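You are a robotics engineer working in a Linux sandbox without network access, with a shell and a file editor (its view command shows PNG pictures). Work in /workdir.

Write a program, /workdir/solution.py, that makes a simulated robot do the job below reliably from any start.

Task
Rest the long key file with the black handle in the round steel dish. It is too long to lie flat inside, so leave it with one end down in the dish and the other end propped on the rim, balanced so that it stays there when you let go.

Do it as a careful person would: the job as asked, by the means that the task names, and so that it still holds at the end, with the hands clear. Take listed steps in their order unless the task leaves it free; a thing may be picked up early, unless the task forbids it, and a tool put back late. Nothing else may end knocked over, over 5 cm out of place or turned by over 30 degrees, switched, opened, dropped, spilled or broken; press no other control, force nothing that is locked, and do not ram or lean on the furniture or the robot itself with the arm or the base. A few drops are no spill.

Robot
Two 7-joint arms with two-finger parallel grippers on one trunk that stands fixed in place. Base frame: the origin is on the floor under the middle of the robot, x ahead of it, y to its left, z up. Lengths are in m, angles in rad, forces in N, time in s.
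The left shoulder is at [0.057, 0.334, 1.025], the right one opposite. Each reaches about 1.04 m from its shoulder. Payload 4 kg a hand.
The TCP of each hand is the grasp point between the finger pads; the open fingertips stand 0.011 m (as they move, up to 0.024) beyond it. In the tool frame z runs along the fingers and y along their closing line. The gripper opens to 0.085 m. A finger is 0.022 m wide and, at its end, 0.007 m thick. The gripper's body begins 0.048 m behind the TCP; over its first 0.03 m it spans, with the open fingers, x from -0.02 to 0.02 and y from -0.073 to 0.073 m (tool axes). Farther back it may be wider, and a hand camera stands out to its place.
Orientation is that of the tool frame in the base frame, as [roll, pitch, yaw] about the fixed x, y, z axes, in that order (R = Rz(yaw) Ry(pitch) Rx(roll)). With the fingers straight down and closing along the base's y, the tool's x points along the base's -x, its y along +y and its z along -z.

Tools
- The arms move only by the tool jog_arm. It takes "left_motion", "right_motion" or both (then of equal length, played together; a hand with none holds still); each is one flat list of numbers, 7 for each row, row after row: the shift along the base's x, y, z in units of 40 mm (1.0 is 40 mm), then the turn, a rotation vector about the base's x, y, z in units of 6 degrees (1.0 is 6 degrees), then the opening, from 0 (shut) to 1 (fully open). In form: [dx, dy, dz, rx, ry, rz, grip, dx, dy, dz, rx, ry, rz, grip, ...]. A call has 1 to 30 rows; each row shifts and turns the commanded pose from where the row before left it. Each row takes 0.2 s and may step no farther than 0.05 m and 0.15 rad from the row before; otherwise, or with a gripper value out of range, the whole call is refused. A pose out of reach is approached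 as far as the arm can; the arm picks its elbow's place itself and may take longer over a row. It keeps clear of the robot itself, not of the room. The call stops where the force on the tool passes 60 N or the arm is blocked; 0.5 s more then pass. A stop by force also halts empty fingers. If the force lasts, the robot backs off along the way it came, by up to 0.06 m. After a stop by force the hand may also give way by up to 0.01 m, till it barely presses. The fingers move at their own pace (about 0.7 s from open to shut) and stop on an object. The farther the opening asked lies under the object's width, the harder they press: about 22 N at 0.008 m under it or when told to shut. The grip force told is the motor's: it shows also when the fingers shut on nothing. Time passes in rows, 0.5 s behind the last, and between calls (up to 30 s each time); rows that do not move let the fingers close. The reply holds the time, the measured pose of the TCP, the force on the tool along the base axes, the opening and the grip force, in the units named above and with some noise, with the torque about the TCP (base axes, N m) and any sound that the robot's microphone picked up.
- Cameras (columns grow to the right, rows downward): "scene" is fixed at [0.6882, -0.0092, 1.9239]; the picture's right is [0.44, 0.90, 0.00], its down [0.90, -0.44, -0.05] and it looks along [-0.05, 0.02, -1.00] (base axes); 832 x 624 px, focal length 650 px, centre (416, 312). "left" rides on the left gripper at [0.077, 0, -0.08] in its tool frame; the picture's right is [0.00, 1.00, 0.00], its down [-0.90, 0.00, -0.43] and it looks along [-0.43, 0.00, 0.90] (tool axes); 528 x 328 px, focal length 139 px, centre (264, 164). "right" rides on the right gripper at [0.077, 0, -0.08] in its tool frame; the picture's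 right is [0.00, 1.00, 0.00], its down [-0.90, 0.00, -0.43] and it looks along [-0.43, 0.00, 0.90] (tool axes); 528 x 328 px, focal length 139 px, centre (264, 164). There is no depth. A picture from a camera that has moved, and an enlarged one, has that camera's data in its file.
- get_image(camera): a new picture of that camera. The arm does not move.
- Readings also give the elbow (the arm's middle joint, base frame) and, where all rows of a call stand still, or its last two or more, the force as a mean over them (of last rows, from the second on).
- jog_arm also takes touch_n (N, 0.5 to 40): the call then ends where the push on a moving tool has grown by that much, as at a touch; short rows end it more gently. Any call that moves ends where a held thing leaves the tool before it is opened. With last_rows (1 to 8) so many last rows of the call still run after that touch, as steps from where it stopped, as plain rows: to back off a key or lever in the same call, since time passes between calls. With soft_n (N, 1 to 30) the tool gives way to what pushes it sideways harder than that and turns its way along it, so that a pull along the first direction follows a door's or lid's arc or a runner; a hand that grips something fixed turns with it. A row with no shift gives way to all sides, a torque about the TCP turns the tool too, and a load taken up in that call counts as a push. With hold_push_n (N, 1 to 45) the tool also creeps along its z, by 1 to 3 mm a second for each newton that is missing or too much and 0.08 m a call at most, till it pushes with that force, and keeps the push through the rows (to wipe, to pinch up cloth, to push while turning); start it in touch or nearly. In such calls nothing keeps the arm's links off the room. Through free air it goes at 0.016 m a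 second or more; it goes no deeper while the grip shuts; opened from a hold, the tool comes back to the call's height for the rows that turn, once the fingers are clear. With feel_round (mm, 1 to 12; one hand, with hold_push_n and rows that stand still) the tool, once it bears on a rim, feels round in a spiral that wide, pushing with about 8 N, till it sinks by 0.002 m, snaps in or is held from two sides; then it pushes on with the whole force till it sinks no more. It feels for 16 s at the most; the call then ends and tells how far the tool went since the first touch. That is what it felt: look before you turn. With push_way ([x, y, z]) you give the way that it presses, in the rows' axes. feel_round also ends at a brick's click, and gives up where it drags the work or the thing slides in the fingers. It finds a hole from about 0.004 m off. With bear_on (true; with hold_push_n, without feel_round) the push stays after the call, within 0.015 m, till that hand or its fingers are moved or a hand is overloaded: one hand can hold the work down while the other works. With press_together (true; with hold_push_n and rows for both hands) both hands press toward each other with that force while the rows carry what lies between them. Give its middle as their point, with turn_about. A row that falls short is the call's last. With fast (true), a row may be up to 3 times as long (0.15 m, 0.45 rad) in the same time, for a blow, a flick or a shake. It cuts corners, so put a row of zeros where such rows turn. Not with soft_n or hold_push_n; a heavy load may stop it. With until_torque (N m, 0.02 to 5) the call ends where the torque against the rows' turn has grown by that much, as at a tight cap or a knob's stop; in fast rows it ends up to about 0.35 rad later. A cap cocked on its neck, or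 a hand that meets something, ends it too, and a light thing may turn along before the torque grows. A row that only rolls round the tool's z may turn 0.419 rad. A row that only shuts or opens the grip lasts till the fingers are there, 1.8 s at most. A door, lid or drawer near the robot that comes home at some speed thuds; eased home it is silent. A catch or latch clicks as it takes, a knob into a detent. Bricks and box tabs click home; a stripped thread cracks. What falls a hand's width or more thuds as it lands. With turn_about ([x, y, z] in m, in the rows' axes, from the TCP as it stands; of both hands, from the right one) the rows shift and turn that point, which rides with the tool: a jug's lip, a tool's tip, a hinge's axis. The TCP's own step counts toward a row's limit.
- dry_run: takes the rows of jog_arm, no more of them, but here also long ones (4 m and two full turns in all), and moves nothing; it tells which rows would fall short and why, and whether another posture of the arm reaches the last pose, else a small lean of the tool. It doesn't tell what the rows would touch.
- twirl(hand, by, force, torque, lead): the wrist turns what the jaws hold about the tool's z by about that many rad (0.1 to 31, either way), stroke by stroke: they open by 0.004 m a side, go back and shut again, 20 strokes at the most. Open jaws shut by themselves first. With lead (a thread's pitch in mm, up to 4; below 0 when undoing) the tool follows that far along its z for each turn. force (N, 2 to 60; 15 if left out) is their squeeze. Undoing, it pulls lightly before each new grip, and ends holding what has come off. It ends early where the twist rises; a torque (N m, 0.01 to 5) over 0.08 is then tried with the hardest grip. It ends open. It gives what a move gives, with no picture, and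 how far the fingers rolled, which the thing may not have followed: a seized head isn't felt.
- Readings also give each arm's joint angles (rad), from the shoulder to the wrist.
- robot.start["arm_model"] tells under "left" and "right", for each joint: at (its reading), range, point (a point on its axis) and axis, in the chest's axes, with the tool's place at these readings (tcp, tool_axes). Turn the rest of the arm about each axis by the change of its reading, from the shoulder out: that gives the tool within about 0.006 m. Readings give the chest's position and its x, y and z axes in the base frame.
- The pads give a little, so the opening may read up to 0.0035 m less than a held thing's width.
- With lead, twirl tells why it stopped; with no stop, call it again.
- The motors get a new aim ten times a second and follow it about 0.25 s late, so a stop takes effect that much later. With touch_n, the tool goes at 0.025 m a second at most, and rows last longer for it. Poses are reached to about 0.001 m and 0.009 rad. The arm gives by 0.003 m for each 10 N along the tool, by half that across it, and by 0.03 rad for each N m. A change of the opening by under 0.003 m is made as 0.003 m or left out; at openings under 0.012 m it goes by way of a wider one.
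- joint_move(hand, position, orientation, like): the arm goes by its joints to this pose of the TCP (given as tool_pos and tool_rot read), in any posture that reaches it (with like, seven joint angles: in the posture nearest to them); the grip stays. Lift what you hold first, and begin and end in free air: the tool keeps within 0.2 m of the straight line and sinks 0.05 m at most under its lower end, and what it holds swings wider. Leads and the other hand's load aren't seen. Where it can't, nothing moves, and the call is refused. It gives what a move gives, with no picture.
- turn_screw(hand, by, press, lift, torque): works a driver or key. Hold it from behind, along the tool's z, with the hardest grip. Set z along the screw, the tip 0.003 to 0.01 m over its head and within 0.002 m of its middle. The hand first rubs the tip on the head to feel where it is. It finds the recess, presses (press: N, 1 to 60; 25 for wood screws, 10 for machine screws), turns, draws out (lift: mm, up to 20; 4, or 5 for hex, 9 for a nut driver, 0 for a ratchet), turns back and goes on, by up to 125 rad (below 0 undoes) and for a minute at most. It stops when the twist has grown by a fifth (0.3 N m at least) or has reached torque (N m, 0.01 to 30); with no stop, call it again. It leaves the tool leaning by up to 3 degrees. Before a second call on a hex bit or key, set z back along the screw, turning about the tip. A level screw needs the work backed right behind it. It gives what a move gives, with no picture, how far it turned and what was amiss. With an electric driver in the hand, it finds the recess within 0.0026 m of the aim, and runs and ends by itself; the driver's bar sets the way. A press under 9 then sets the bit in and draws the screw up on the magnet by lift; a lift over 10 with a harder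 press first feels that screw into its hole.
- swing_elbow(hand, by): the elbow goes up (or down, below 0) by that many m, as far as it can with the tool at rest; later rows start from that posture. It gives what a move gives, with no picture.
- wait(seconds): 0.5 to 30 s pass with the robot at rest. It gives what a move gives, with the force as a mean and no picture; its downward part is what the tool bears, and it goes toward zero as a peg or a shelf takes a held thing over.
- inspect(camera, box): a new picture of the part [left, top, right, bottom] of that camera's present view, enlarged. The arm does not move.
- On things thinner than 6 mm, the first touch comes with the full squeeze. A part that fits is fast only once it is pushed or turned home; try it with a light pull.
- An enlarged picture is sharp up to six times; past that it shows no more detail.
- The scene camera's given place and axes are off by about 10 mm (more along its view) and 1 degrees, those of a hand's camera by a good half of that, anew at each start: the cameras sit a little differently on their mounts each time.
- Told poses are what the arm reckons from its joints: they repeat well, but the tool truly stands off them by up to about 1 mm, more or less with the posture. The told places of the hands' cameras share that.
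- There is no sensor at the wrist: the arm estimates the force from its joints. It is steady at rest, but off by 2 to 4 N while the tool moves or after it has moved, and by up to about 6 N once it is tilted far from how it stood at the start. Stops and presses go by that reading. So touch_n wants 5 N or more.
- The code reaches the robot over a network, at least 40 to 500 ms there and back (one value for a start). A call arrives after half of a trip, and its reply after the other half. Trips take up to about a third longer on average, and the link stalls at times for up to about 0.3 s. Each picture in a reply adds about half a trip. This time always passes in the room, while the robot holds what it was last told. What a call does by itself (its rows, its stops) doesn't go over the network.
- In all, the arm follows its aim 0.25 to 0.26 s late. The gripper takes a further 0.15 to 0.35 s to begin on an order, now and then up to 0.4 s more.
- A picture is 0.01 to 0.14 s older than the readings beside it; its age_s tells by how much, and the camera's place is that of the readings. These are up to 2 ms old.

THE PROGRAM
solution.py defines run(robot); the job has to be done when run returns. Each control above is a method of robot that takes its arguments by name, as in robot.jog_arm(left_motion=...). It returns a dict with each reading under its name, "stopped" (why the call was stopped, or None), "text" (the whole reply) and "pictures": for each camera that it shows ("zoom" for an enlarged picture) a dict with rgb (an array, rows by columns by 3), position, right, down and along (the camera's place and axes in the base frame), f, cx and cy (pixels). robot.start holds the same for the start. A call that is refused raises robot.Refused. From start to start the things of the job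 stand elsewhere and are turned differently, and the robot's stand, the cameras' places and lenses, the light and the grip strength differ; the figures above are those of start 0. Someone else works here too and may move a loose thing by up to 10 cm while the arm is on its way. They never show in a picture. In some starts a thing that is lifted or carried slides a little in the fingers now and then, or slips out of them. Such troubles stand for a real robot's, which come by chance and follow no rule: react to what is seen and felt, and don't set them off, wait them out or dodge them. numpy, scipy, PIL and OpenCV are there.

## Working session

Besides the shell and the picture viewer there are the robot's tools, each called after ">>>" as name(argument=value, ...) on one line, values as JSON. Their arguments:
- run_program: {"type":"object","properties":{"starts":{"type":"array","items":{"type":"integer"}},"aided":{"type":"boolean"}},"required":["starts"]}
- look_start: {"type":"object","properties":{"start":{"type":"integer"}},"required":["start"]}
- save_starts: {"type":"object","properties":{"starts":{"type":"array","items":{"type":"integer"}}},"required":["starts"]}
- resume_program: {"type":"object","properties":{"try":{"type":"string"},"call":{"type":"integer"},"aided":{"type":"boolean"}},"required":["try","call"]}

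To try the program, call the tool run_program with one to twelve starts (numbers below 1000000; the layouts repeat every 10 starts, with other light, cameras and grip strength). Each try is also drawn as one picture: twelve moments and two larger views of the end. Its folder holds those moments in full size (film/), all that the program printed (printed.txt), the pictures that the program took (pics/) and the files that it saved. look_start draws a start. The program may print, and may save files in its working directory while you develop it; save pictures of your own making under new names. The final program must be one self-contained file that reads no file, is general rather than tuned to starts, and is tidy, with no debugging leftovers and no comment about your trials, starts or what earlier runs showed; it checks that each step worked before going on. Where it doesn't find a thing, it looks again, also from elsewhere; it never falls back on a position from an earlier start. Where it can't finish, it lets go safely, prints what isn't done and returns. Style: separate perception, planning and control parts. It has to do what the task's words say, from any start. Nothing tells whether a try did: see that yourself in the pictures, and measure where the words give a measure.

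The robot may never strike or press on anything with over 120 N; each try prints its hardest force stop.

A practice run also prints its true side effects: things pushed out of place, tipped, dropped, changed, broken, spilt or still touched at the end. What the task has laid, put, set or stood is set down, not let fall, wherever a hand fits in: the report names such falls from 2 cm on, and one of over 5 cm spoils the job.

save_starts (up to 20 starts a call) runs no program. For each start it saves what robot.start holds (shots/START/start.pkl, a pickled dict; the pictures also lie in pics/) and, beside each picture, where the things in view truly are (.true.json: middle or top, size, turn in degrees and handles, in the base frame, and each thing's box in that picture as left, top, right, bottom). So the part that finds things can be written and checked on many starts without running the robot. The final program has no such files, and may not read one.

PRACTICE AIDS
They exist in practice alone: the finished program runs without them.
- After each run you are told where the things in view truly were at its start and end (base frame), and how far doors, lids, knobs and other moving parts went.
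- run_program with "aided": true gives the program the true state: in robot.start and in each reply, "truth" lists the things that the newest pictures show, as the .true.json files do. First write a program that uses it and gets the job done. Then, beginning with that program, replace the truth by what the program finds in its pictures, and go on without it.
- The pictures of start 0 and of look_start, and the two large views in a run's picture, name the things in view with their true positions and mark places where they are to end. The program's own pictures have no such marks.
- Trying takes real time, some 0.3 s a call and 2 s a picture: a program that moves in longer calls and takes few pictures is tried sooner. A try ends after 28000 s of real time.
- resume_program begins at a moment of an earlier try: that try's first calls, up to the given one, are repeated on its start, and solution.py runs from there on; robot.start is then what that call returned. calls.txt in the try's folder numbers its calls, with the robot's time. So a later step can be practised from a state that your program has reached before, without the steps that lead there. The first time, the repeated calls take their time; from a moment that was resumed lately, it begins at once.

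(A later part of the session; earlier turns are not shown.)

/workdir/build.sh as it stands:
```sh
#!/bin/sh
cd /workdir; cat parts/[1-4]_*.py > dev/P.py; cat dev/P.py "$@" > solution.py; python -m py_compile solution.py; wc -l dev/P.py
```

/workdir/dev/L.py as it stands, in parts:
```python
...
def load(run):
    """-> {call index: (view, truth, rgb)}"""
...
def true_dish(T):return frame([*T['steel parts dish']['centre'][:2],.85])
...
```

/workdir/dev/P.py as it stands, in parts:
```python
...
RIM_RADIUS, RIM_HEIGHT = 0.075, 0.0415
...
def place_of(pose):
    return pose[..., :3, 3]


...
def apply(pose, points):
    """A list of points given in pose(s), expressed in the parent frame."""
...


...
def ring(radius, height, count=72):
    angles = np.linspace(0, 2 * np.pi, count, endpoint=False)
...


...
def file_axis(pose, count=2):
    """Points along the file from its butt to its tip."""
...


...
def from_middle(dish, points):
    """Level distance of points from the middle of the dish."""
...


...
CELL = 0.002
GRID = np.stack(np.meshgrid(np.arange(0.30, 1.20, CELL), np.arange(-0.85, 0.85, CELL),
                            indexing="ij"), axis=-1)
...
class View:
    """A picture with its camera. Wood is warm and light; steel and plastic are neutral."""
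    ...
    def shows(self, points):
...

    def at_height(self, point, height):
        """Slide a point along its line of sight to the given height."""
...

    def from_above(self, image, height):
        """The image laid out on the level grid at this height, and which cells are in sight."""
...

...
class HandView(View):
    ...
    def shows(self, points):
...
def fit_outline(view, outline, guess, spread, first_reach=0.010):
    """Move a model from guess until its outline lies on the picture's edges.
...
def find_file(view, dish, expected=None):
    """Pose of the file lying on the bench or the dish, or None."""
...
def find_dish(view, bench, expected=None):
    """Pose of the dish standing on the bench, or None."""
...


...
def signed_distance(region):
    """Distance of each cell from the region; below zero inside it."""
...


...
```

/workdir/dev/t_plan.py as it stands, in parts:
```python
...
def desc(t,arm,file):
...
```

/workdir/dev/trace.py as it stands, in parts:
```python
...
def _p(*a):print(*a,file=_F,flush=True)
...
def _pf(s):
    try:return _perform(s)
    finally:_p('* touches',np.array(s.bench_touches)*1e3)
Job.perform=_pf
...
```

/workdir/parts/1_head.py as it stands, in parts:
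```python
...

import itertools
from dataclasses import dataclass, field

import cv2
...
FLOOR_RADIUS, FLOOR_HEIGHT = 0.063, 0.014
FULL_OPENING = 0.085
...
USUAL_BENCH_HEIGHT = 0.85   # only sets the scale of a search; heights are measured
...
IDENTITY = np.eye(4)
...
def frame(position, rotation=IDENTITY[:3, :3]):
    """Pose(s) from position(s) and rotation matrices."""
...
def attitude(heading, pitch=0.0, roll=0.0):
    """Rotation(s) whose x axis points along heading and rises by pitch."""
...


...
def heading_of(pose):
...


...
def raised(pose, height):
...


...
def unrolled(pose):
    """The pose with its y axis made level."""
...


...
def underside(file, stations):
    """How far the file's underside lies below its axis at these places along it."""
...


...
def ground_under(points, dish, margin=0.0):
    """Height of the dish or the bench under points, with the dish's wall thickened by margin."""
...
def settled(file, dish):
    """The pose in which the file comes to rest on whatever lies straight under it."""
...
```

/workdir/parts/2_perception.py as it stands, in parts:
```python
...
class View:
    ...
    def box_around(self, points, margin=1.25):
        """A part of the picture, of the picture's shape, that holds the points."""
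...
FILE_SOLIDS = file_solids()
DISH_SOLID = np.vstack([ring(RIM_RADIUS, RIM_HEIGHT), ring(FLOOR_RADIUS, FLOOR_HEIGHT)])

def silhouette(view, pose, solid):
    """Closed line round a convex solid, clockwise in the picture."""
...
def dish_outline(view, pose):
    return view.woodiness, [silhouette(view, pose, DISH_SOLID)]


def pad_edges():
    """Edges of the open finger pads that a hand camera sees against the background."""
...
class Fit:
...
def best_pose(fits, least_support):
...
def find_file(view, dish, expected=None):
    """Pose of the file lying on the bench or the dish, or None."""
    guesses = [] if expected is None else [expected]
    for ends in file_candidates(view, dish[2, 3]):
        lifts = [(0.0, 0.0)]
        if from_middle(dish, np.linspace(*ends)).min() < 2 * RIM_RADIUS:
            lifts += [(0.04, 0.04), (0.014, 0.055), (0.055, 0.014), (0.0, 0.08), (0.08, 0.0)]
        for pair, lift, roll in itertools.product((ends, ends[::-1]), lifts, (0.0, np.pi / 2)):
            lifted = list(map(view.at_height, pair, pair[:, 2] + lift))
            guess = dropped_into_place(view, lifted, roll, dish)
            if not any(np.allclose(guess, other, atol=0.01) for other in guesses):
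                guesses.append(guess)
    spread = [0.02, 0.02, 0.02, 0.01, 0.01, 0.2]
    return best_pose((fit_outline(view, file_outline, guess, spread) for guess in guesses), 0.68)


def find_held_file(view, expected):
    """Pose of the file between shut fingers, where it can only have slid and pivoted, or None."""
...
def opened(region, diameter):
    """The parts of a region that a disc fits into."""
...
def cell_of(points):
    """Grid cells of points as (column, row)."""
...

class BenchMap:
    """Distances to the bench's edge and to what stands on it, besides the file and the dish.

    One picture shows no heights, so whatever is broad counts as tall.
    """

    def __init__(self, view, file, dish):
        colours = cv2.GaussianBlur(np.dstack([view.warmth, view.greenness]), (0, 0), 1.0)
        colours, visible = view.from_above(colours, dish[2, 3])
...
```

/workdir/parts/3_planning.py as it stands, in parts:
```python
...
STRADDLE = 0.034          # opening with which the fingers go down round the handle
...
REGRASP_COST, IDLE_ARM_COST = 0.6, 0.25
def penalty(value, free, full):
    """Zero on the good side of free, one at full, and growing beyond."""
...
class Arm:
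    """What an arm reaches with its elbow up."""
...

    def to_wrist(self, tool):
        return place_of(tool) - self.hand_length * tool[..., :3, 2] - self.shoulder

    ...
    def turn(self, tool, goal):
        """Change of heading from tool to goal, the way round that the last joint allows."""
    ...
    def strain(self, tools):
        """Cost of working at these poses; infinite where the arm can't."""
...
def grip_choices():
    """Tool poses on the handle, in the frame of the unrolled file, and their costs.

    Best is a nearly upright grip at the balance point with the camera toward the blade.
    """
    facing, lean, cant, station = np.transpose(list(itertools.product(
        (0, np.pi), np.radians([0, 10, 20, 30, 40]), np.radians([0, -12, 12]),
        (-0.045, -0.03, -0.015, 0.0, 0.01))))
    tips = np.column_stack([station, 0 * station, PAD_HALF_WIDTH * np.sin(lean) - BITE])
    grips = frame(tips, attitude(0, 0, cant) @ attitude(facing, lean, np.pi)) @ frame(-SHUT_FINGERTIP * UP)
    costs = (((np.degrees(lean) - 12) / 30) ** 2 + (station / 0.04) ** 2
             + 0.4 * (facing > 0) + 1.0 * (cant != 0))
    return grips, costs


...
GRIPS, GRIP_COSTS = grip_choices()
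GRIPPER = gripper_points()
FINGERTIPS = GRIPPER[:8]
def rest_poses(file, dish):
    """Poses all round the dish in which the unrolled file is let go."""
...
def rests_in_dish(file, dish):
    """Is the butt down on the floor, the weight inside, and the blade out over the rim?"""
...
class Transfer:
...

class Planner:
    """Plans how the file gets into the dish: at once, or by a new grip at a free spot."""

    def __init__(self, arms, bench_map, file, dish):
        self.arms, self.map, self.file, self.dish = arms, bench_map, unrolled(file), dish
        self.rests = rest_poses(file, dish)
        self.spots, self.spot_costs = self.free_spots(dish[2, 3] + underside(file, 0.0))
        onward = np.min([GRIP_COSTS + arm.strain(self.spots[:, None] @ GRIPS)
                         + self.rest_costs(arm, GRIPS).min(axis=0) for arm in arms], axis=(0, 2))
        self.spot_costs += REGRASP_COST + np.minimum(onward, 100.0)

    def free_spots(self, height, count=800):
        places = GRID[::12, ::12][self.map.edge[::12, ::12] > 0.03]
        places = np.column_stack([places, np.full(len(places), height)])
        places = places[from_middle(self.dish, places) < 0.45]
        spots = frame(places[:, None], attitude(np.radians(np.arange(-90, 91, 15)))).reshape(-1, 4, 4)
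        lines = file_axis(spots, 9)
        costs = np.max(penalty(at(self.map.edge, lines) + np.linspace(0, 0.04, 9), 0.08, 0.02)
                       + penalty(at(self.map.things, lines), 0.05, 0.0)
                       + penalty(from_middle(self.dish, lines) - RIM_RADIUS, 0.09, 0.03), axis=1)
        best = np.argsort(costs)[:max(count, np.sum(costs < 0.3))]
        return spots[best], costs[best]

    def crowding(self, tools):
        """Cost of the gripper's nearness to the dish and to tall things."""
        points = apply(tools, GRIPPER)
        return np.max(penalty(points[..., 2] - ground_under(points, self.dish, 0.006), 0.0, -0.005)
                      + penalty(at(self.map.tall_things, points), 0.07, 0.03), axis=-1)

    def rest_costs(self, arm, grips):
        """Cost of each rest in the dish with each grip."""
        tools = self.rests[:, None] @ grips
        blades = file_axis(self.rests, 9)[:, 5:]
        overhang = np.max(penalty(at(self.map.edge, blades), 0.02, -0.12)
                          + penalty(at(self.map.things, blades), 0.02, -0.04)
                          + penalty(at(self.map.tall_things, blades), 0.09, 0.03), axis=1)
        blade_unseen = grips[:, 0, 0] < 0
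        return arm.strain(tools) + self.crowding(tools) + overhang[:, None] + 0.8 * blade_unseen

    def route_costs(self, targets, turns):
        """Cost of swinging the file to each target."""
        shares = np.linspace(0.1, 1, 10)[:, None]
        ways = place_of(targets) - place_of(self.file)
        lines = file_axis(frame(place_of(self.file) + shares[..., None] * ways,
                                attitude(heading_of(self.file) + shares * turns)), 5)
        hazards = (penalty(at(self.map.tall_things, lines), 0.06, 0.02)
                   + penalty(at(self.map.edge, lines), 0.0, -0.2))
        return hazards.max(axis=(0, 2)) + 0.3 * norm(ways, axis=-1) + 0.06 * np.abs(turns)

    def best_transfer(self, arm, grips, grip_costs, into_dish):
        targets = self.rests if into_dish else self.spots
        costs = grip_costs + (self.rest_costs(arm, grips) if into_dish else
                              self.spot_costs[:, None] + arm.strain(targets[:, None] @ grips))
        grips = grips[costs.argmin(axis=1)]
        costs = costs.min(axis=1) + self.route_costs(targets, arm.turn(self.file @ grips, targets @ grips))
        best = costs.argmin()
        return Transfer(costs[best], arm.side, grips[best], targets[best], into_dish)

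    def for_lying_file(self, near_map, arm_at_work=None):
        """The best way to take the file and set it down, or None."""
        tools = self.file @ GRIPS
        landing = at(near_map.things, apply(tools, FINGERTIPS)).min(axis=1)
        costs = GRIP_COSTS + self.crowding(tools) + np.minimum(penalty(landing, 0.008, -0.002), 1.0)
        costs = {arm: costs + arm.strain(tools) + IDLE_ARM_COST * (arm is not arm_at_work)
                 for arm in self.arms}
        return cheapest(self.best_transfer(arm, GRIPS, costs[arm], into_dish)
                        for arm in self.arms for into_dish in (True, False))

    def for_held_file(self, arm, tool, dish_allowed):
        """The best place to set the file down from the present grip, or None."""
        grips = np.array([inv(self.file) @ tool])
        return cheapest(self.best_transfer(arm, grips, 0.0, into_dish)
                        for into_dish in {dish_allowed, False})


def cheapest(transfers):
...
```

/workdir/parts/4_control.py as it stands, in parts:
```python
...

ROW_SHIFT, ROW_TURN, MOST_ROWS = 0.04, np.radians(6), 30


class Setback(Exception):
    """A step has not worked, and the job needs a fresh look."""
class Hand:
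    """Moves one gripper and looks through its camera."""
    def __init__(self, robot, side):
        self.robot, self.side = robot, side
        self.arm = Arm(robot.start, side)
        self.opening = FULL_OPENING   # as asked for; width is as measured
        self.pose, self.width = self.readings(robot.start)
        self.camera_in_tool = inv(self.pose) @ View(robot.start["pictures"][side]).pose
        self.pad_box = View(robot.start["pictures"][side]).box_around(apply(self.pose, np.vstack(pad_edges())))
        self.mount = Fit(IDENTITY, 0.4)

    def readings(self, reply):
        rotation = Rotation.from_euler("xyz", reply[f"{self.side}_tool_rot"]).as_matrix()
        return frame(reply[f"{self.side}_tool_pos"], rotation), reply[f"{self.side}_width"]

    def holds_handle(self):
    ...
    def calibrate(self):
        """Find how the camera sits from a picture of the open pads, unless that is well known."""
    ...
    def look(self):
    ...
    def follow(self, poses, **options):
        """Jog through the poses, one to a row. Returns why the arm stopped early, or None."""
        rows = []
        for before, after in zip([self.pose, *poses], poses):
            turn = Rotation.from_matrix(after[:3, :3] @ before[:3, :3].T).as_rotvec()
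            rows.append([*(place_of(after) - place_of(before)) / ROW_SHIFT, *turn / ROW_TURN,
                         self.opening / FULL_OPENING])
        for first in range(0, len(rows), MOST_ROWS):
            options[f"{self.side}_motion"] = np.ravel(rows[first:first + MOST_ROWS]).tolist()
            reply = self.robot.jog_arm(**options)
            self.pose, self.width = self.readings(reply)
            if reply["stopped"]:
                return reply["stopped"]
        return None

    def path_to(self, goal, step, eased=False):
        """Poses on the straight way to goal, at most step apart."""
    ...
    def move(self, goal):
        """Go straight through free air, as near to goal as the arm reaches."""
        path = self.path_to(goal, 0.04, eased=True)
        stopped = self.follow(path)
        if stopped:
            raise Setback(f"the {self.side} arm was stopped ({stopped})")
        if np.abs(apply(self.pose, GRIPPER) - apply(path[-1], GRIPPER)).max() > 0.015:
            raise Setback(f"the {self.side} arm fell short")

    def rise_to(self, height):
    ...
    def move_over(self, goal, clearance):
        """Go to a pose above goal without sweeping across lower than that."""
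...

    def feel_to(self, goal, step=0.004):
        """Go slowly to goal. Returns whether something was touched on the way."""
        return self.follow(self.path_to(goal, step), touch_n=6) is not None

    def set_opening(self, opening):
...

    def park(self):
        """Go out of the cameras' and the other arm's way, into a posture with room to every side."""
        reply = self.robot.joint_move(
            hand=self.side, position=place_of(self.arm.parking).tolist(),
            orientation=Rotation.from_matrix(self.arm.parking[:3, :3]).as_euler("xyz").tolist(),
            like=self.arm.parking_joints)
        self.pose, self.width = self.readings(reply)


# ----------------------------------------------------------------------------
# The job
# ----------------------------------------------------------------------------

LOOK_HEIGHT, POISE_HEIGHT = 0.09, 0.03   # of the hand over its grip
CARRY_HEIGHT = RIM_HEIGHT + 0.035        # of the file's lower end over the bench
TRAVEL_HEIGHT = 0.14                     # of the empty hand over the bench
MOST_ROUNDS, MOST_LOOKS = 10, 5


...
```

View /workdir/tmp/m.png

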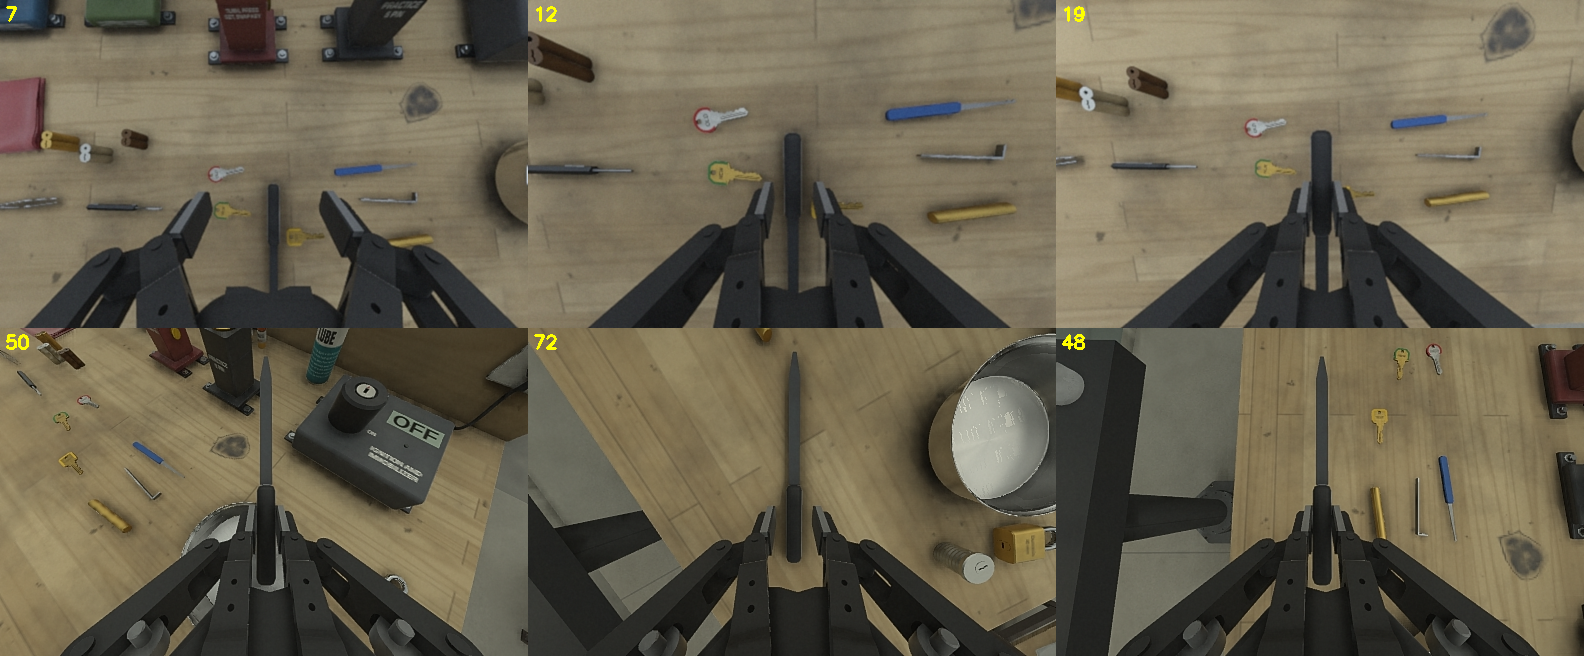

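```bash
cd /workdir && cat > dev/t_reg.py <<'E'
from L import *
def pattern(view,bench,clip,s1,s2):
    colours,visible=view.from_above(np.dstack([view.warmth,view.lightness]),bench)
    detail=cv2.GaussianBlur(colours,(0,0),s1)-cv2.GaussianBlur(colours,(0,0),s2)
    return np.clip(detail,-clip,clip)*(signed_distance(~visible)>.015)[...,None]
def reg(a,b,n=40):
    sc=cv2.matchTemplate(a,b[n:-n,n:-n],cv2.TM_CCORR)
    sc-=cv2.GaussianBlur(sc,(0,0),8)
    c=np.array(np.unravel_index(sc.argmax(),sc.shape))
    far=norm(np.moveaxis(np.indices(sc.shape),0,-1)-c,axis=2)>10
    return (c-n)*CELL,sc[far].max()/sc.max(),sc.max()/sc.std()
for run in sorted(glob.glob('runs/00[89]*')):
    V=load(run);k=0
    for i,(v,T,_) in V.items():
        if k>=3:break
        if type(v) is View:
            sv=v;D=find_dish(v,.85);F=find_file(v,D);e=T['key file']['centre']-v.at_height(file_axis(F).mean(0),.8575)
            ax=file_axis(F,22);m=((norm(GRID[...,None,:]-ax[:,:2],axis=-1).min(-1)>.025)&(from_middle(D,GRID)>.1))[...,None]
        elif v.opening>.08:
            k+=1;out=[]
            for par in((.03,1.2,4),(.012,1.2,4),(.012,1.0,2.5),(.006,1,3),(.02,2,6)):
                o,r,z=reg(pattern(v,.85,*par),pattern(sv,.85,*par)*m);out.append('%3.0f %.2f %4.1f |'%(norm(o-e[:2])*1e3,r,z))
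            print(run,'%2d'%i,*out)
E
python dev/t_reg.py
cat > dev/t_rim.py <<'E'
from L import *
import P,json
views=[]
for s in range(60):
    d=pickle.load(open(f'shots/{s}/start.pkl','rb'));v=View(d['pictures']['scene']);views.append((f's{s}',v,find_dish(v,.85),None))
for run in sorted(glob.glob('runs/00[89]*')):
    for i,(v,T,_) in load(run).items():
        if type(v) is not View and 'steel parts dish' in T and i<110 and v.shows(apply(true_dish(T),ring(.075,.04))).mean()>.3:views.append((run[-1]+':%d'%i,v,true_dish(T),1))
R=[]
for solid in (P.DISH_SOLID,ring(RIM_RADIUS,RIM_HEIGHT)):
    P.DISH_SOLID=solid;r=[]
    for n,v,g,h in views:
        f=fit_outline(v,dish_outline,g,[.02,.02,.01,1e-4,1e-4,1e-4]);r.append([f.support,from_middle(g,v.at_height(place_of(f.pose),.85))*1e3])
    r=np.array(r);print('scene',np.percentile(r[:60,0],[0,10,50])*100,'hand',np.percentile(r[60:,0],[0,10,50])*100,'err',np.percentile(r[60:,1],[50,90,100]),len(r)-60)
E
python dev/t_rim.py
```

```text
runs/008_start4  7   4 0.70  5.6 |   2 0.53  7.0 |   2 0.67  6.7 |   2 0.49  8.2 |   5 0.58  5.4 |
runs/008_start4 34   6 0.61  5.0 |   5 0.52  6.5 |   5 0.61  6.8 |   5 0.53  8.6 |   6 0.59  4.6 |
runs/008_start9  8   2 0.88  4.8 |   0 0.69  6.5 |   2 0.79  6.0 |   0 0.60  7.9 |   2 0.74  4.9 |
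runs/008_start9 14   2 0.87  4.7 |   0 0.66  6.6 |   2 0.77  6.0 |   0 0.58  8.0 |   2 0.73  4.9 |
runs/009_start0  8   3 0.50  7.2 |   3 0.47  8.1 |   3 0.53  8.7 |   2 0.50  9.5 |   3 0.50  5.8 |
runs/009_start0 35   5 0.56  6.5 |   4 0.52  7.8 |   4 0.59  8.3 |   4 0.56  9.4 |   5 0.53  5.8 |
runs/009_start1  7   2 0.52  7.1 |   2 0.44  8.5 |   2 0.53  8.3 |   2 0.47  9.0 |   2 0.43  6.7 |
runs/009_start2  8   2 0.77  5.2 |   2 0.57  7.0 |   2 0.66  7.0 |   2 0.57  8.4 |   2 0.62  5.4 |
runs/009_start3  7   3 0.55  6.5 |   1 0.47  7.5 |   1 0.52  7.9 |   1 0.43  8.8 |   3 0.54  5.8 |
runs/009_start5  8   3 0.70  5.5 |   3 0.54  7.2 |   3 0.61  7.2 |   3 0.52  8.7 |   3 0.62  5.3 |
runs/009_start6  7   7 0.51  7.3 |   7 0.51  7.9 |   7 0.50  8.6 |   7 0.57  8.7 |   7 0.54  6.2 |
runs/009_start7  7   2 0.41  8.8 |   2 0.37  9.8 |   2 0.37 10.9 |   2 0.42 11.2 |   2 0.46  7.0 |
runs/009_start7  9   2 0.43  9.1 |   2 0.36 10.5 |   2 0.40 11.2 |   2 0.39 11.7 |   2 0.42  7.5 |
runs/009_start7 36   3 0.63  6.2 |   3 0.54  7.6 |   3 0.57  7.8 |   3 0.54  8.7 |   3 0.63  5.2 |
runs/009_start8  8   2 0.57  6.5 |   2 0.46  8.8 |   2 0.52  9.0 |   2 0.47 10.3 |   2 0.52  5.5 |
scene [88.9 94.2 99. ] hand [30.  35.6 81.2] err [1.3 3.  8.9] 43
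scene [88.9 94.4 99. ] hand [31.7 68.  86. ] err [1.3 2.4 4.1] 43
```

```bash
cd /workdir && python - <<'E'
p=open('parts/2_perception.py').read()
p=p.replace('''DISH_SOLID = np.vstack([ring(RIM_RADIUS, RIM_HEIGHT), ring(FLOOR_RADIUS, FLOOR_HEIGHT)])''','''RIM = ring(RIM_RADIUS, RIM_HEIGHT)
DISH_SOLID = np.vstack([RIM, ring(FLOOR_RADIUS, 0.0)])''')
p=p.replace("return view.woodiness, [silhouette(view, pose, DISH_SOLID)]","return view.woodiness, [silhouette(view, pose, RIM)]")
p=p.replace('''    spread = [0.02, 0.02, 0.02, 0.01, 0.01, 0.2]
    return best_pose((fit_outline(view, file_outline, guess, spread) for guess in guesses), 0.68)
''','''
    spread = [0.02, 0.02, 0.007, 0.01, 0.01, 0.2]
    fits = [fit_outline(view, file_outline, guess, spread) for guess in guesses]
    if fits and max(fits).support < 0.9:   # the sides may match while the ends don't
        fits += [fit_outline(view, file_outline, max(fits).pose @ frame([slide, 0, 0]), spread)
                 for slide in np.linspace(-0.1, 0.1, 14)]
    return best_pose(fits, 0.68)
''')
p=p[:p.index('class BenchMap')]+'''def bench_pattern(view, bench):
    """The fine light and dark marks on the bench, from above."""
    colours, visible = view.from_above(np.dstack([view.warmth, view.lightness]), bench)
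    detail = cv2.GaussianBlur(colours, (0, 0), 1) - cv2.GaussianBlur(colours, (0, 0), 3)
    return np.clip(detail / 0.006, -1, 1) * (signed_distance(~visible) > 0.015)[..., None]


class BenchMap:
    """Distances to the bench's edge and to what stands on it, besides the file and the dish.

    One picture shows no heights, so whatever is broad counts as tall.
    """

    def __init__(self, view, file, dish):
        bench = dish[2, 3]
        colours = cv2.GaussianBlur(np.dstack([view.warmth, view.greenness]), (0, 0), 1)
        colours, visible = view.from_above(colours, bench)
        known = np.zeros(visible.shape, np.uint8)
        for pose, solid in zip((file, file, dish), (*FILE_SOLIDS, DISH_SOLID)):
            covered = np.array([view.at_height(point, bench) for point in apply(pose, solid)])
            cv2.fillConvexPoly(known, cv2.convexHull(cell_of(covered)), 1)
        from_known = signed_distance(known > 0)
        known = from_known < 0.005

        beside_known = np.argsort(from_known[visible & ~known])[:8000]
        wood_colour = np.median(colours[visible & ~known][beside_known], axis=0)
        wood = visible & (norm((colours - wood_colour) / [0.2, 0.08], axis=2) < 1)
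        labels, _ = ndimage.label(opened(wood | known, 0.02))
        top = np.argwhere(labels == np.bincount(labels[labels > 0]).argmax())[:, ::-1]
        top = cv2.fillConvexPoly(np.zeros(wood.shape, np.uint8), cv2.convexHull(top), 1)
        to_edge = signed_distance(top == 0)

        things = opened((to_edge > 0.008) & visible & ~known & ~opened(wood, 0.009), 0.005)
        labels, _ = ndimage.label(things)
        areas = np.bincount(labels.ravel())[labels] * CELL ** 2
        cut_off = np.isin(labels, labels[signed_distance(~visible) < 0.015])
        tall = things & (areas > np.where(cut_off, 0.0008, 0.003))

        self.distances = {"edge": to_edge, "things": signed_distance(things), "tall": signed_distance(tall)}
        self.pattern = bench_pattern(view, bench) * (from_known > 0.02)[..., None]
        self.shift = np.zeros(3)

    def distance(self, to, points):
        columns, rows = np.moveaxis(cell_of(points - self.shift), -1, 0)
        return self.distances[to][rows, columns]

    def align_with(self, view, bench):
        """Shift the map onto what a more exact camera sees. Returns by how much."""
        reach = int(0.09 / CELL)
        match = cv2.matchTemplate(bench_pattern(view, bench), self.pattern[reach:-reach, reach:-reach],
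                                  cv2.TM_CCORR)
        match -= cv2.GaussianBlur(match, (0, 0), 8)
        before = self.shift
        if match.max() > 6 * match.std():
            self.shift = np.append(np.subtract(np.unravel_index(match.argmax(), match.shape), reach) * CELL, 0)
        return self.shift - before


'''
open('parts/2_perception.py','w').write(p)

p=open('parts/3_planning.py').read()
p=p.replace("np.radians([0, 10, 20, 30, 40])","np.radians([0, 10, 20, 30, 40, 48])")
p=p[:p.index('class Planner')]+'''class Planner:
    """Plans how the file gets into the dish: at once, or by a new grip at a free spot.

    Each new grip makes the next one dearer, so that the file is not passed round forever.
    """

    def __init__(self, arms, bench_map, file, dish, regrasps):
        self.arms, self.distance, self.file, self.dish = arms, bench_map.distance, unrolled(file), dish
        self.lying = unrolled(settled(file, dish))
        self.rests = rest_poses(file, dish)
        self.spots, self.spot_costs = self.free_spots(dish[2, 3] + underside(file, 0.0))
        onward = np.min([GRIP_COSTS + arm.strain(self.spots[:, None] @ GRIPS)
                         + self.rest_costs(arm, GRIPS).min(axis=0) for arm in arms], axis=(0, 2))
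        self.dish_in_reach = np.isfinite(onward).any()
        self.spot_costs += REGRASP_COST * 3 ** regrasps + np.minimum(onward, 100.0)

    def free_spots(self, height):
        """The best poses in which to lay the file on the bench, and their costs."""
        places = GRID[::12, ::12].reshape(-1, 2)
        places = np.column_stack([places, np.full(len(places), height)])
        places = places[(np.abs(places[:, 1]) < 0.3) & (places[:, 0] < 0.85)]
        spots = frame(places[:, None], attitude(np.radians(np.arange(-90, 91, 15)))).reshape(-1, 4, 4)
        lines = file_axis(spots, 9)
        costs = np.max(penalty(self.distance("edge", lines) + np.linspace(0, 0.04, 9), 0.08, 0.02)
                       + penalty(self.distance("things", lines), 0.05, 0.0)
                       + penalty(from_middle(self.dish, lines) - RIM_RADIUS, 0.09, 0.03), axis=1)
        good = costs < costs.min() + 0.5
        return spots[good], costs[good]

    def crowding(self, tools):
        """Cost of the gripper's nearness to the dish and to tall things."""
        points = apply(tools, GRIPPER)
        return np.max(penalty(points[..., 2] - ground_under(points, self.dish, 0.006), 0.0, -0.005)
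                      + penalty(self.distance("tall", points), 0.06, 0.02), axis=-1)

    def rest_costs(self, arm, grips):
        """Cost of each rest in the dish with each grip."""
        tools = self.rests[:, None] @ grips
        blades = file_axis(self.rests, 9)[:, 5:]
        overhang = np.max(penalty(self.distance("edge", blades), 0.02, -0.12)
                          + penalty(self.distance("things", blades), 0.02, -0.04)
                          + penalty(self.distance("tall", blades), 0.08, 0.02), axis=1)
        blade_unseen = grips[:, 0, 0] < 0
        return arm.strain(tools) + self.crowding(tools) + overhang[:, None] + 0.8 * blade_unseen

    def route_costs(self, targets, turns):
        """Cost of swinging the file to each target, for its length and for what it passes."""
        shares = np.linspace(0, 1, 12)[:, None]
        ways = place_of(targets) - place_of(self.file)
        lines = file_axis(frame(place_of(self.file) + shares[..., None] * ways,
                                attitude(heading_of(self.file) + shares * turns)), 5)
        hazards = np.max(penalty(self.distance("tall", lines), 0.06, 0.02)
                         + penalty(self.distance("edge", lines), 0.0, -0.2), axis=2)
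        return (hazards.max(axis=0) - hazards[[0, -1]].max(axis=0)
                + 0.3 * norm(ways, axis=-1) + 0.06 * np.abs(turns))

    def best_transfer(self, arm, grips, grip_costs, into_dish):
        targets = self.rests if into_dish else self.spots
        costs = grip_costs + (self.rest_costs(arm, grips) if into_dish else
                              self.spot_costs[:, None] + arm.strain(targets[:, None] @ grips))
        grips = grips[costs.argmin(axis=1)]
        costs = costs.min(axis=1) + self.route_costs(targets, arm.turn(self.file @ grips, targets @ grips))
        best = costs.argmin()
        return Transfer(costs[best], arm.side, grips[best], targets[best], into_dish)

    def for_lying_file(self, near_map, arm_at_work=None):
        """The best way to take the file and set it down, or None."""
        if not self.dish_in_reach:
            return None
        tools = self.lying @ GRIPS
        landing = near_map.distance("things", apply(tools, FINGERTIPS)).min(axis=1)
        costs = GRIP_COSTS + self.crowding(tools) + np.minimum(penalty(landing, 0.008, -0.002), 1.0)
        costs = {arm: costs + arm.strain(tools) + IDLE_ARM_COST * (arm is not arm_at_work)
                 for arm in self.arms}
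        return cheapest(self.best_transfer(arm, GRIPS, costs[arm], into_dish)
                        for arm in self.arms for into_dish in (True, False))

'''+p[p.index('    def for_held_file'):]
open('parts/3_planning.py','w').write(p)

p=open('parts/4_control.py').read()
p=p.replace('''        self.pose, self.width = self.readings(robot.start)
        self.camera_in_tool = inv(self.pose) @ View(robot.start["pictures"][side]).pose
        self.pad_box = View(robot.start["pictures"][side]).box_around(apply(self.pose, np.vstack(pad_edges())))
        self.mount = Fit(IDENTITY, 0.4)

    def readings(self, reply):
        rotation = Rotation.from_euler("xyz", reply[f"{self.side}_tool_rot"]).as_matrix()
        return frame(reply[f"{self.side}_tool_pos"], rotation), reply[f"{self.side}_width"]
''','''        self.read(robot.start)
        view = View(robot.start["pictures"][side])
        self.camera_in_tool = inv(self.pose) @ view.pose
        self.pad_box = view.box_around(apply(self.pose, np.vstack(pad_edges())))
        self.mount = Fit(IDENTITY, 0.5)

    def read(self, reply):
        rotation = Rotation.from_euler("xyz", reply[f"{self.side}_tool_rot"]).as_matrix()
        self.pose = frame(reply[f"{self.side}_tool_pos"], rotation)
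        self.width = reply[f"{self.side}_width"]
''')
p=p.replace("self.pose, self.width = self.readings(reply)","self.read(reply)")
i=p.index('# The job')-79
open('parts/4_control.py','w').write(p[:i])
E
tail -12 parts/4_control.py
cat > parts/5_job.py <<'E'
# ----------------------------------------------------------------------------
# The job
# ----------------------------------------------------------------------------

LOOK_HEIGHT, POISE_HEIGHT = 0.09, 0.03   # of the hand over its grip
CARRY_HEIGHT = RIM_HEIGHT + 0.035        # of the file's lower end over the bench
TRAVEL_HEIGHT = 0.14                     # of the empty hand over the bench
MOST_ROUNDS, MOST_LOOKS = 10, 5


def displacement(file, other):
    """How far the ends of two file poses lie apart, seen from above."""
    return norm(file_axis(file)[:, :2] - file_axis(other)[:, :2], axis=1).max()


class Job:
    """Goes in rounds: survey the bench, take the file, set it down at its next place."""

    def __init__(self, robot):
        self.robot = robot
        self.hands = {side: Hand(robot, side) for side in ("left", "right")}
        self.hand = None      # the hand that is out over the bench
        self.file = None      # where the file lies
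        self.in_hand = None   # how it sits in the tool's frame while it is held
        self.dish = self.map = None
        self.scene_shift = np.zeros(3)
        self.touch_heights = []
        self.regrasps = 0
        self.laid = False     # whether the file was last let go, on purpose, in the dish

    @property
    def bench(self):
        return min(self.touch_heights, default=USUAL_BENCH_HEIGHT)

    @property
    def held_file(self):
        return self.hand.pose @ self.in_hand

    @property
    def done(self):
        return self.laid and rests_in_dish(self.file, self.dish)

    def planner(self, file):
        return Planner([hand.arm for hand in self.hands.values()], self.map, file, self.dish, self.regrasps)

    def use(self, hand):
        """Make this hand, or none, the one that is out over the bench."""
        leaving, self.hand = self.hand, hand
        if leaving not in (None, hand):
            leaving.withdraw(self.bench + TRAVEL_HEIGHT)

    # Surveying

    def scene_view(self):
        picture = self.robot.get_image(camera="scene")["pictures"]["scene"]
        return View({**picture, "position": picture["position"] + self.scene_shift})

    def more_views(self):
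        yield self.scene_view()
        for hand in self.hands.values():
            self.use(hand)
            for lookout in hand.arm.lookouts(self.bench):
                hand.move(lookout)
                yield hand.look()

    def search(self, name, find, first_view):
        for view in itertools.chain([first_view], self.more_views()):
            pose = find(view)
            if pose is not None:
                return pose, view
        raise Setback(f"the {name} is not to be seen")

    def survey(self):
        """Find dish, file and free room afresh, with the hands out of the way."""
        self.use(None)
        scene = self.scene_view()
        self.dish, _ = self.search("dish", lambda view: find_dish(view, self.bench), scene)
        file, view = self.search("file", lambda view: find_file(view, self.dish), scene)
        self.file = frame(view.at_height(place_of(file), settled(file, self.dish)[2, 3]), file[:3, :3])
        self.map = BenchMap(scene, self.file, self.dish)

    # Taking the file

    def update_file(self, view):
        """Update the lying file from a close view. Returns how far off it was."""
        if from_middle(self.dish, file_axis(self.file, 9)).min() < 2 * RIM_RADIUS:
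            dish = find_dish(view, self.bench, self.dish)
            self.dish = self.dish if dish is None else dish
        file = find_file(view, self.dish, self.file)
        if file is None:
            raise Setback("the hand camera does not find the file")
        error, self.file = displacement(file, self.file), file
        return error

    def poise(self):
        """Bring the best hand to just above the handle. Returns its grip, or None if all is done."""
        transfer = self.planner(self.file).for_lying_file(self.map)
        for _ in range(MOST_LOOKS):
            if transfer is None:
                raise Setback("the file or the dish is out of reach")
            hand = self.hands[transfer.side]
            self.use(hand)
            hand.move_over(unrolled(self.file) @ transfer.grip, LOOK_HEIGHT)
            hand.set_opening(FULL_OPENING)

            view = hand.look()
            shift = self.map.align_with(view, self.bench)
            self.scene_shift += shift
            self.dish = frame(shift) @ self.dish
            error = self.update_file(view)
            if self.done:
                return None
            transfer = self.planner(self.file).for_lying_file(BenchMap(view, self.file, self.dish), hand.arm)
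            if error > 0.05 or transfer is None or transfer.side != hand.side:
                continue

            grasp = unrolled(self.file) @ transfer.grip
            hand.opening = STRADDLE
            hand.move(raised(grasp, 2 * POISE_HEIGHT))
            if not hand.feel_to(raised(grasp, POISE_HEIGHT)) and self.update_file(hand.look()) < 0.006:
                return transfer.grip
        raise Setback("the hand does not get over the file")

    def grasp(self, grip):
        """Go down round the handle until the fingertips touch, ease off, and shut."""
        hand, grasp = self.hand, unrolled(self.file) @ grip
        hand.move(raised(grasp, POISE_HEIGHT))
        self.laid = False
        if hand.feel_to(raised(grasp, 0.006)) or hand.feel_to(raised(grasp, -0.012), CREEP):
            if hand.pose[2, 3] > grasp[2, 3] + 0.008:
                raise Setback("the fingers met something above the file")
            self.touch_heights.append(apply(hand.pose, FINGERTIPS)[:, 2].min())
            hand.move(raised(hand.pose, 0.002))
        hand.set_opening(0.0)
        self.in_hand = inv(hand.pose) @ self.file
        if not hand.holds_handle():
            raise Setback("the fingers missed the handle")

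    # Setting it down

    def tool_for(self, file):
        """Where the holding hand must be for the unrolled file to have this pose."""
        return file @ inv(unrolled(self.held_file)) @ self.hand.pose

    def carry_over(self, file):
        self.hand.move(self.tool_for(raised(file, self.bench + CARRY_HEIGHT - file_axis(file)[:, 2].min())))

    def check_hold(self):
        if not self.hand.holds_handle():
            raise Setback("the file has slipped out of the fingers")

    def update_held_file(self):
        """Look how the file sits in the fingers. Returns the view."""
        self.check_hold()
        view = self.hand.look()
        file = find_held_file(view, self.held_file)
        if file is None:
            raise Setback("the hand camera does not find the held file")
        self.in_hand = inv(self.hand.pose) @ file
        return view

    def update_dish(self, view):
        """Find the dish under the hand, drawing back if the gripper hides it."""
        dish = find_dish(view, self.bench, self.dish)
        if dish is None:
            back = frame(attitude(heading_of(self.hand.pose)) @ [-RIM_RADIUS, 0, 0])
            self.carry_over(unrolled(self.held_file))
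            self.carry_over(back @ unrolled(self.held_file))
            dish = find_dish(self.update_held_file(), self.bench, self.dish)
        if dish is None:
            raise Setback("the hand camera does not find the dish")
        self.dish = dish

    def on_course(self, transfer):
        """Look again, let the target follow the dish, and tell if the file is still over it."""
        view = self.update_held_file()
        if transfer.into_dish:
            in_dish = inv(self.dish) @ transfer.target
            self.update_dish(view)
            transfer.target = self.dish @ in_dish
        return displacement(self.held_file, transfer.target) < 0.015

    def lower(self, transfer):
        """Take the file down until it touches. Returns whether it touched where it should."""
        hand = self.hand
        if hand.feel_to(self.tool_for(raised(transfer.target, 0.012))) or not self.on_course(transfer):
            return False
        touched = (hand.feel_to(self.tool_for(raised(transfer.target, 0.006)), CREEP)
                   or hand.feel_to(self.tool_for(raised(transfer.target, -0.02)), CREEP))
        self.check_hold()
        return touched and self.held_file[2, 3] < transfer.target[2, 3] + 0.008

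    def deliver(self, dish_allowed=True):
        """Carry the held file to its next place, set it down by touch and let go."""
        for _ in range(MOST_LOOKS):
            self.carry_over(unrolled(self.held_file))
            self.update_held_file()
            transfer = self.planner(self.held_file).for_held_file(self.hand.arm, self.hand.pose, dish_allowed)
            if transfer is None:
                break
            self.carry_over(transfer.target)
            if self.on_course(transfer) and self.lower(transfer):
                self.hand.set_opening(STRADDLE)
                self.laid = transfer.into_dish
                self.regrasps += not transfer.into_dish
                return
        raise Setback("no place was found to set the file down")

    def let_go(self):
        """Empty the hand that is out, without letting anything fall."""
        hand = self.hand
        if hand is None or hand.opening > 0:
            return
        if hand.holds_handle():
            with suppress(Setback, self.robot.Refused):
                self.deliver(dish_allowed=False)
        if hand.holds_handle():
            hand.feel_to(raised(hand.pose, self.bench - hand.pose[2, 3]), CREEP)
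        hand.set_opening(STRADDLE)

    def perform(self):
        """Returns None when the job is done, or else what stood in the way."""
        for hand in self.hands.values():
            hand.calibrate()
            hand.park()
        trouble = None
        for rounds_left in reversed(range(MOST_ROUNDS)):
            try:
                self.survey()
                grip = self.poise() if rounds_left and not self.done else None
                if self.done:
                    trouble = None
                    break
                if rounds_left:
                    self.grasp(grip)
                    self.deliver()
                    trouble = "it was not seen to stay there"
            except (Setback, self.robot.Refused) as setback:
                trouble = str(setback)
                print(f"Setback: {trouble}.")
                self.let_go()
        self.use(None)
        return trouble


def run(robot):
    trouble = Job(robot).perform()
    if trouble is None:
        print("Done: the file rests with its handle in the dish and its blade on the rim.")
    else:
        print(f"Not done: the file does not rest in the dish; {trouble}.")
E
python - <<'E'
p=open('parts/4_control.py').read()
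p=p.replace('''ROW_SHIFT, ROW_TURN, MOST_ROWS = 0.04, np.radians(6), 30
''','''ROW_SHIFT, ROW_TURN, MOST_ROWS = 0.04, np.radians(6), 30
STRIDE, SLOW, CREEP = 0.04, 0.004, 0.001   # m for each row
''').replace("self.path_to(goal, 0.04, eased=True)","self.path_to(goal, STRIDE, eased=True)").replace("step=0.004","step=SLOW")
p=p[:p.index('    def park(')]+'''    def park(self):
        """Go out of the cameras' and the other arm's way, into a posture with room to every side."""
        with suppress(self.robot.Refused):
            self.read(self.robot.joint_move(
                hand=self.side, position=place_of(self.arm.parking).tolist(),
                orientation=Rotation.from_matrix(self.arm.parking[:3, :3]).as_euler("xyz").tolist(),
                like=self.arm.parking_joints))

    def withdraw(self, height):
        """Take the empty hand straight up to this height, and then aside."""
        with suppress(Setback):
            self.rise_to(height)
            self.opening = FULL_OPENING
            self.move(self.arm.parking)
        self.park()


'''
open('parts/4_control.py','w').write(p)
p=open('parts/3_planning.py').read()
p=p.replace('''    def to_wrist(self, tool):''','''    def lookouts(self, bench):
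        """Poses from which the hand camera overlooks this arm's side of the bench."""
        headings = np.radians([10, -15, -40]) * np.sign(self.shoulder[1])
        places = self.shoulder * [1, 1, 0] + attitude(headings) @ [0.58, 0, bench + 0.2]
        return frame(places, attitude(headings, np.radians(35), np.pi))

    def to_wrist(self, tool):''')
open('parts/3_planning.py','w').write(p)
h=open('parts/1_head.py').read().replace("import itertools\n","import itertools\nfrom contextlib import suppress\n");open('parts/1_head.py','w').write(h)
t=open('dev/trace.py').read().replace("_p('* touches',np.array(s.bench_touches)*1e3)","_p('* touches',np.array(s.touch_heights)*1e3,'shift',s.scene_shift*1e3)");open('dev/trace.py','w').write(t)
E
sed -i 's/\[1-4\]/[1-5]/' build.sh; ./build.sh dev/trace.py
cat > dev/t_far.py <<'E'
from L import *
exec(open('dev/t_plan.py').read().split('ims=[]')[0].split('linewidth=170)')[1])
np.set_printoptions(precision=3)
for s,dishes in((37,[(.925,-.217),(.95,-.18),(.94,-.12),(.93,-.24)]),(0,[(.89,-.06),(.885,-.15),(.88,-.2),(.85,-.05)]),(1,[(.84,-.03),(.8,.08)])):
    d=pickle.load(open(f'shots/{s}/start.pkl','rb'))
    v=View(d['pictures']['scene']);D=find_dish(v,.85);F=find_file(v,D);F=frame(v.at_height(place_of(F),.8575),F[:3,:3])
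    m=BenchMap(v,F,D);A={h:Arm(d,h) for h in('left','right')}
    for xy in dishes:
        D=frame([*xy,.85]);f=F
        for k in range(4):
            t0=time.time();t=Planner(list(A.values()),m,f,D,k).for_lying_file(m);print(s,xy,desc(t,A[t.side] if t else None,f),round(time.time()-t0,1))
            if t is None or t.into_dish:break
            f=t.target
E
python dev/t_far.py
```

```text
            self.opening = opening
            self.follow([self.pose] * 3)

    def park(self):
        """Go out of the cameras' and the other arm's way, into a posture with room to every side."""
        reply = self.robot.joint_move(
            hand=self.side, position=place_of(self.arm.parking).tolist(),
            orientation=Rotation.from_matrix(self.arm.parking[:3, :3]).as_euler("xyz").tolist(),
            like=self.arm.parking_joints)
        self.read(reply)


1119 dev/P.py
37 (0.925, -0.217) left c=3.52 s=-1 lean=20 cant=0 st=-15 -> spot [0.66  0.158] 90 d=0.658,0.621 tw=8,-83 0.6
37 (0.925, -0.217) right c=2.31 s=1 lean=40 cant=-0 st=0 -> DISH [ 0.928 -0.214] 45 d=0.665,0.684 tw=65,51 0.6
37 (0.95, -0.18) left c=3.73 s=-1 lean=20 cant=0 st=-15 -> spot [0.66  0.182] 90 d=0.658,0.619 tw=8,-85 0.6
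37 (0.95, -0.18) right c=2.56 s=1 lean=40 cant=-0 st=-15 -> DISH [ 0.953 -0.177] 45 d=0.669,0.696 tw=65,49 0.6
37 (0.94, -0.12) left c=2.76 s=-1 lean=20 cant=0 st=-15 -> spot [0.636 0.158] 90 d=0.658,0.598 tw=8,-83 0.6
37 (0.94, -0.12) right c=2.07 s=1 lean=30 cant=-0 st=0 -> DISH [ 0.944 -0.119] 15 d=0.670,0.686 tw=61,2 0.6
37 (0.93, -0.24) left c=3.98 s=-1 lean=20 cant=0 st=-15 -> spot [0.684 0.182] 90 d=0.658,0.642 tw=8,-86 0.6
37 (0.93, -0.24) right c=2.99 s=1 lean=29 cant=-10 st=-15 -> DISH [ 0.932 -0.237] 53 d=0.663,0.686 tw=66,66 0.6
0 (0.89, -0.06) left c=2.40 s=-1 lean=20 cant=0 st=0 -> spot [0.612 0.182] 90 d=0.690,0.571 tw=-91,-86 0.9
0 (0.89, -0.06) right c=2.00 s=1 lean=30 cant=-0 st=-15 -> DISH [ 0.892 -0.057] 53 d=0.654,0.695 tw=59,46 0.8
0 (0.885, -0.15) left c=2.33 s=-1 lean=20 cant=0 st=0 -> spot [0.612 0.182] 90 d=0.690,0.571 tw=-91,-86 0.8
0 (0.885, -0.15) right c=1.27 s=1 lean=30 cant=-0 st=0 -> DISH [ 0.888 -0.147] 45 d=0.662,0.673 tw=58,43 0.9
0 (0.88, -0.2) left c=2.42 s=-1 lean=20 cant=0 st=0 -> spot [0.612 0.182] 90 d=0.690,0.571 tw=-91,-86 0.8
0 (0.88, -0.2) right c=1.25 s=1 lean=30 cant=-0 st=0 -> DISH [ 0.882 -0.197] 53 d=0.662,0.691 tw=58,57 0.7
0 (0.85, -0.05) left c=2.04 s=-1 lean=20 cant=0 st=0 -> spot [0.612 0.182] 90 d=0.690,0.571 tw=-91,-86 0.7
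0 (0.85, -0.05) right c=0.83 s=1 lean=30 cant=-0 st=0 -> DISH [ 0.852 -0.047] 53 d=0.662,0.667 tw=58,44 0.7
1 (0.84, -0.03) left c=1.09 s=1 lean=10 cant=-0 st=0 -> spot [0.66 0.11] 60 d=0.612,0.651 tw=104,85 0.5
1 (0.84, -0.03) right c=0.44 s=1 lean=20 cant=-0 st=0 -> DISH [ 0.844 -0.028] 30 d=0.657,0.672 tw=28,11 0.5
1 (0.8, 0.08) left c=0.53 s=1 lean=10 cant=-0 st=0 -> DISH [0.804 0.079] -15 d=0.612,0.672 tw=104,4 0.4
```

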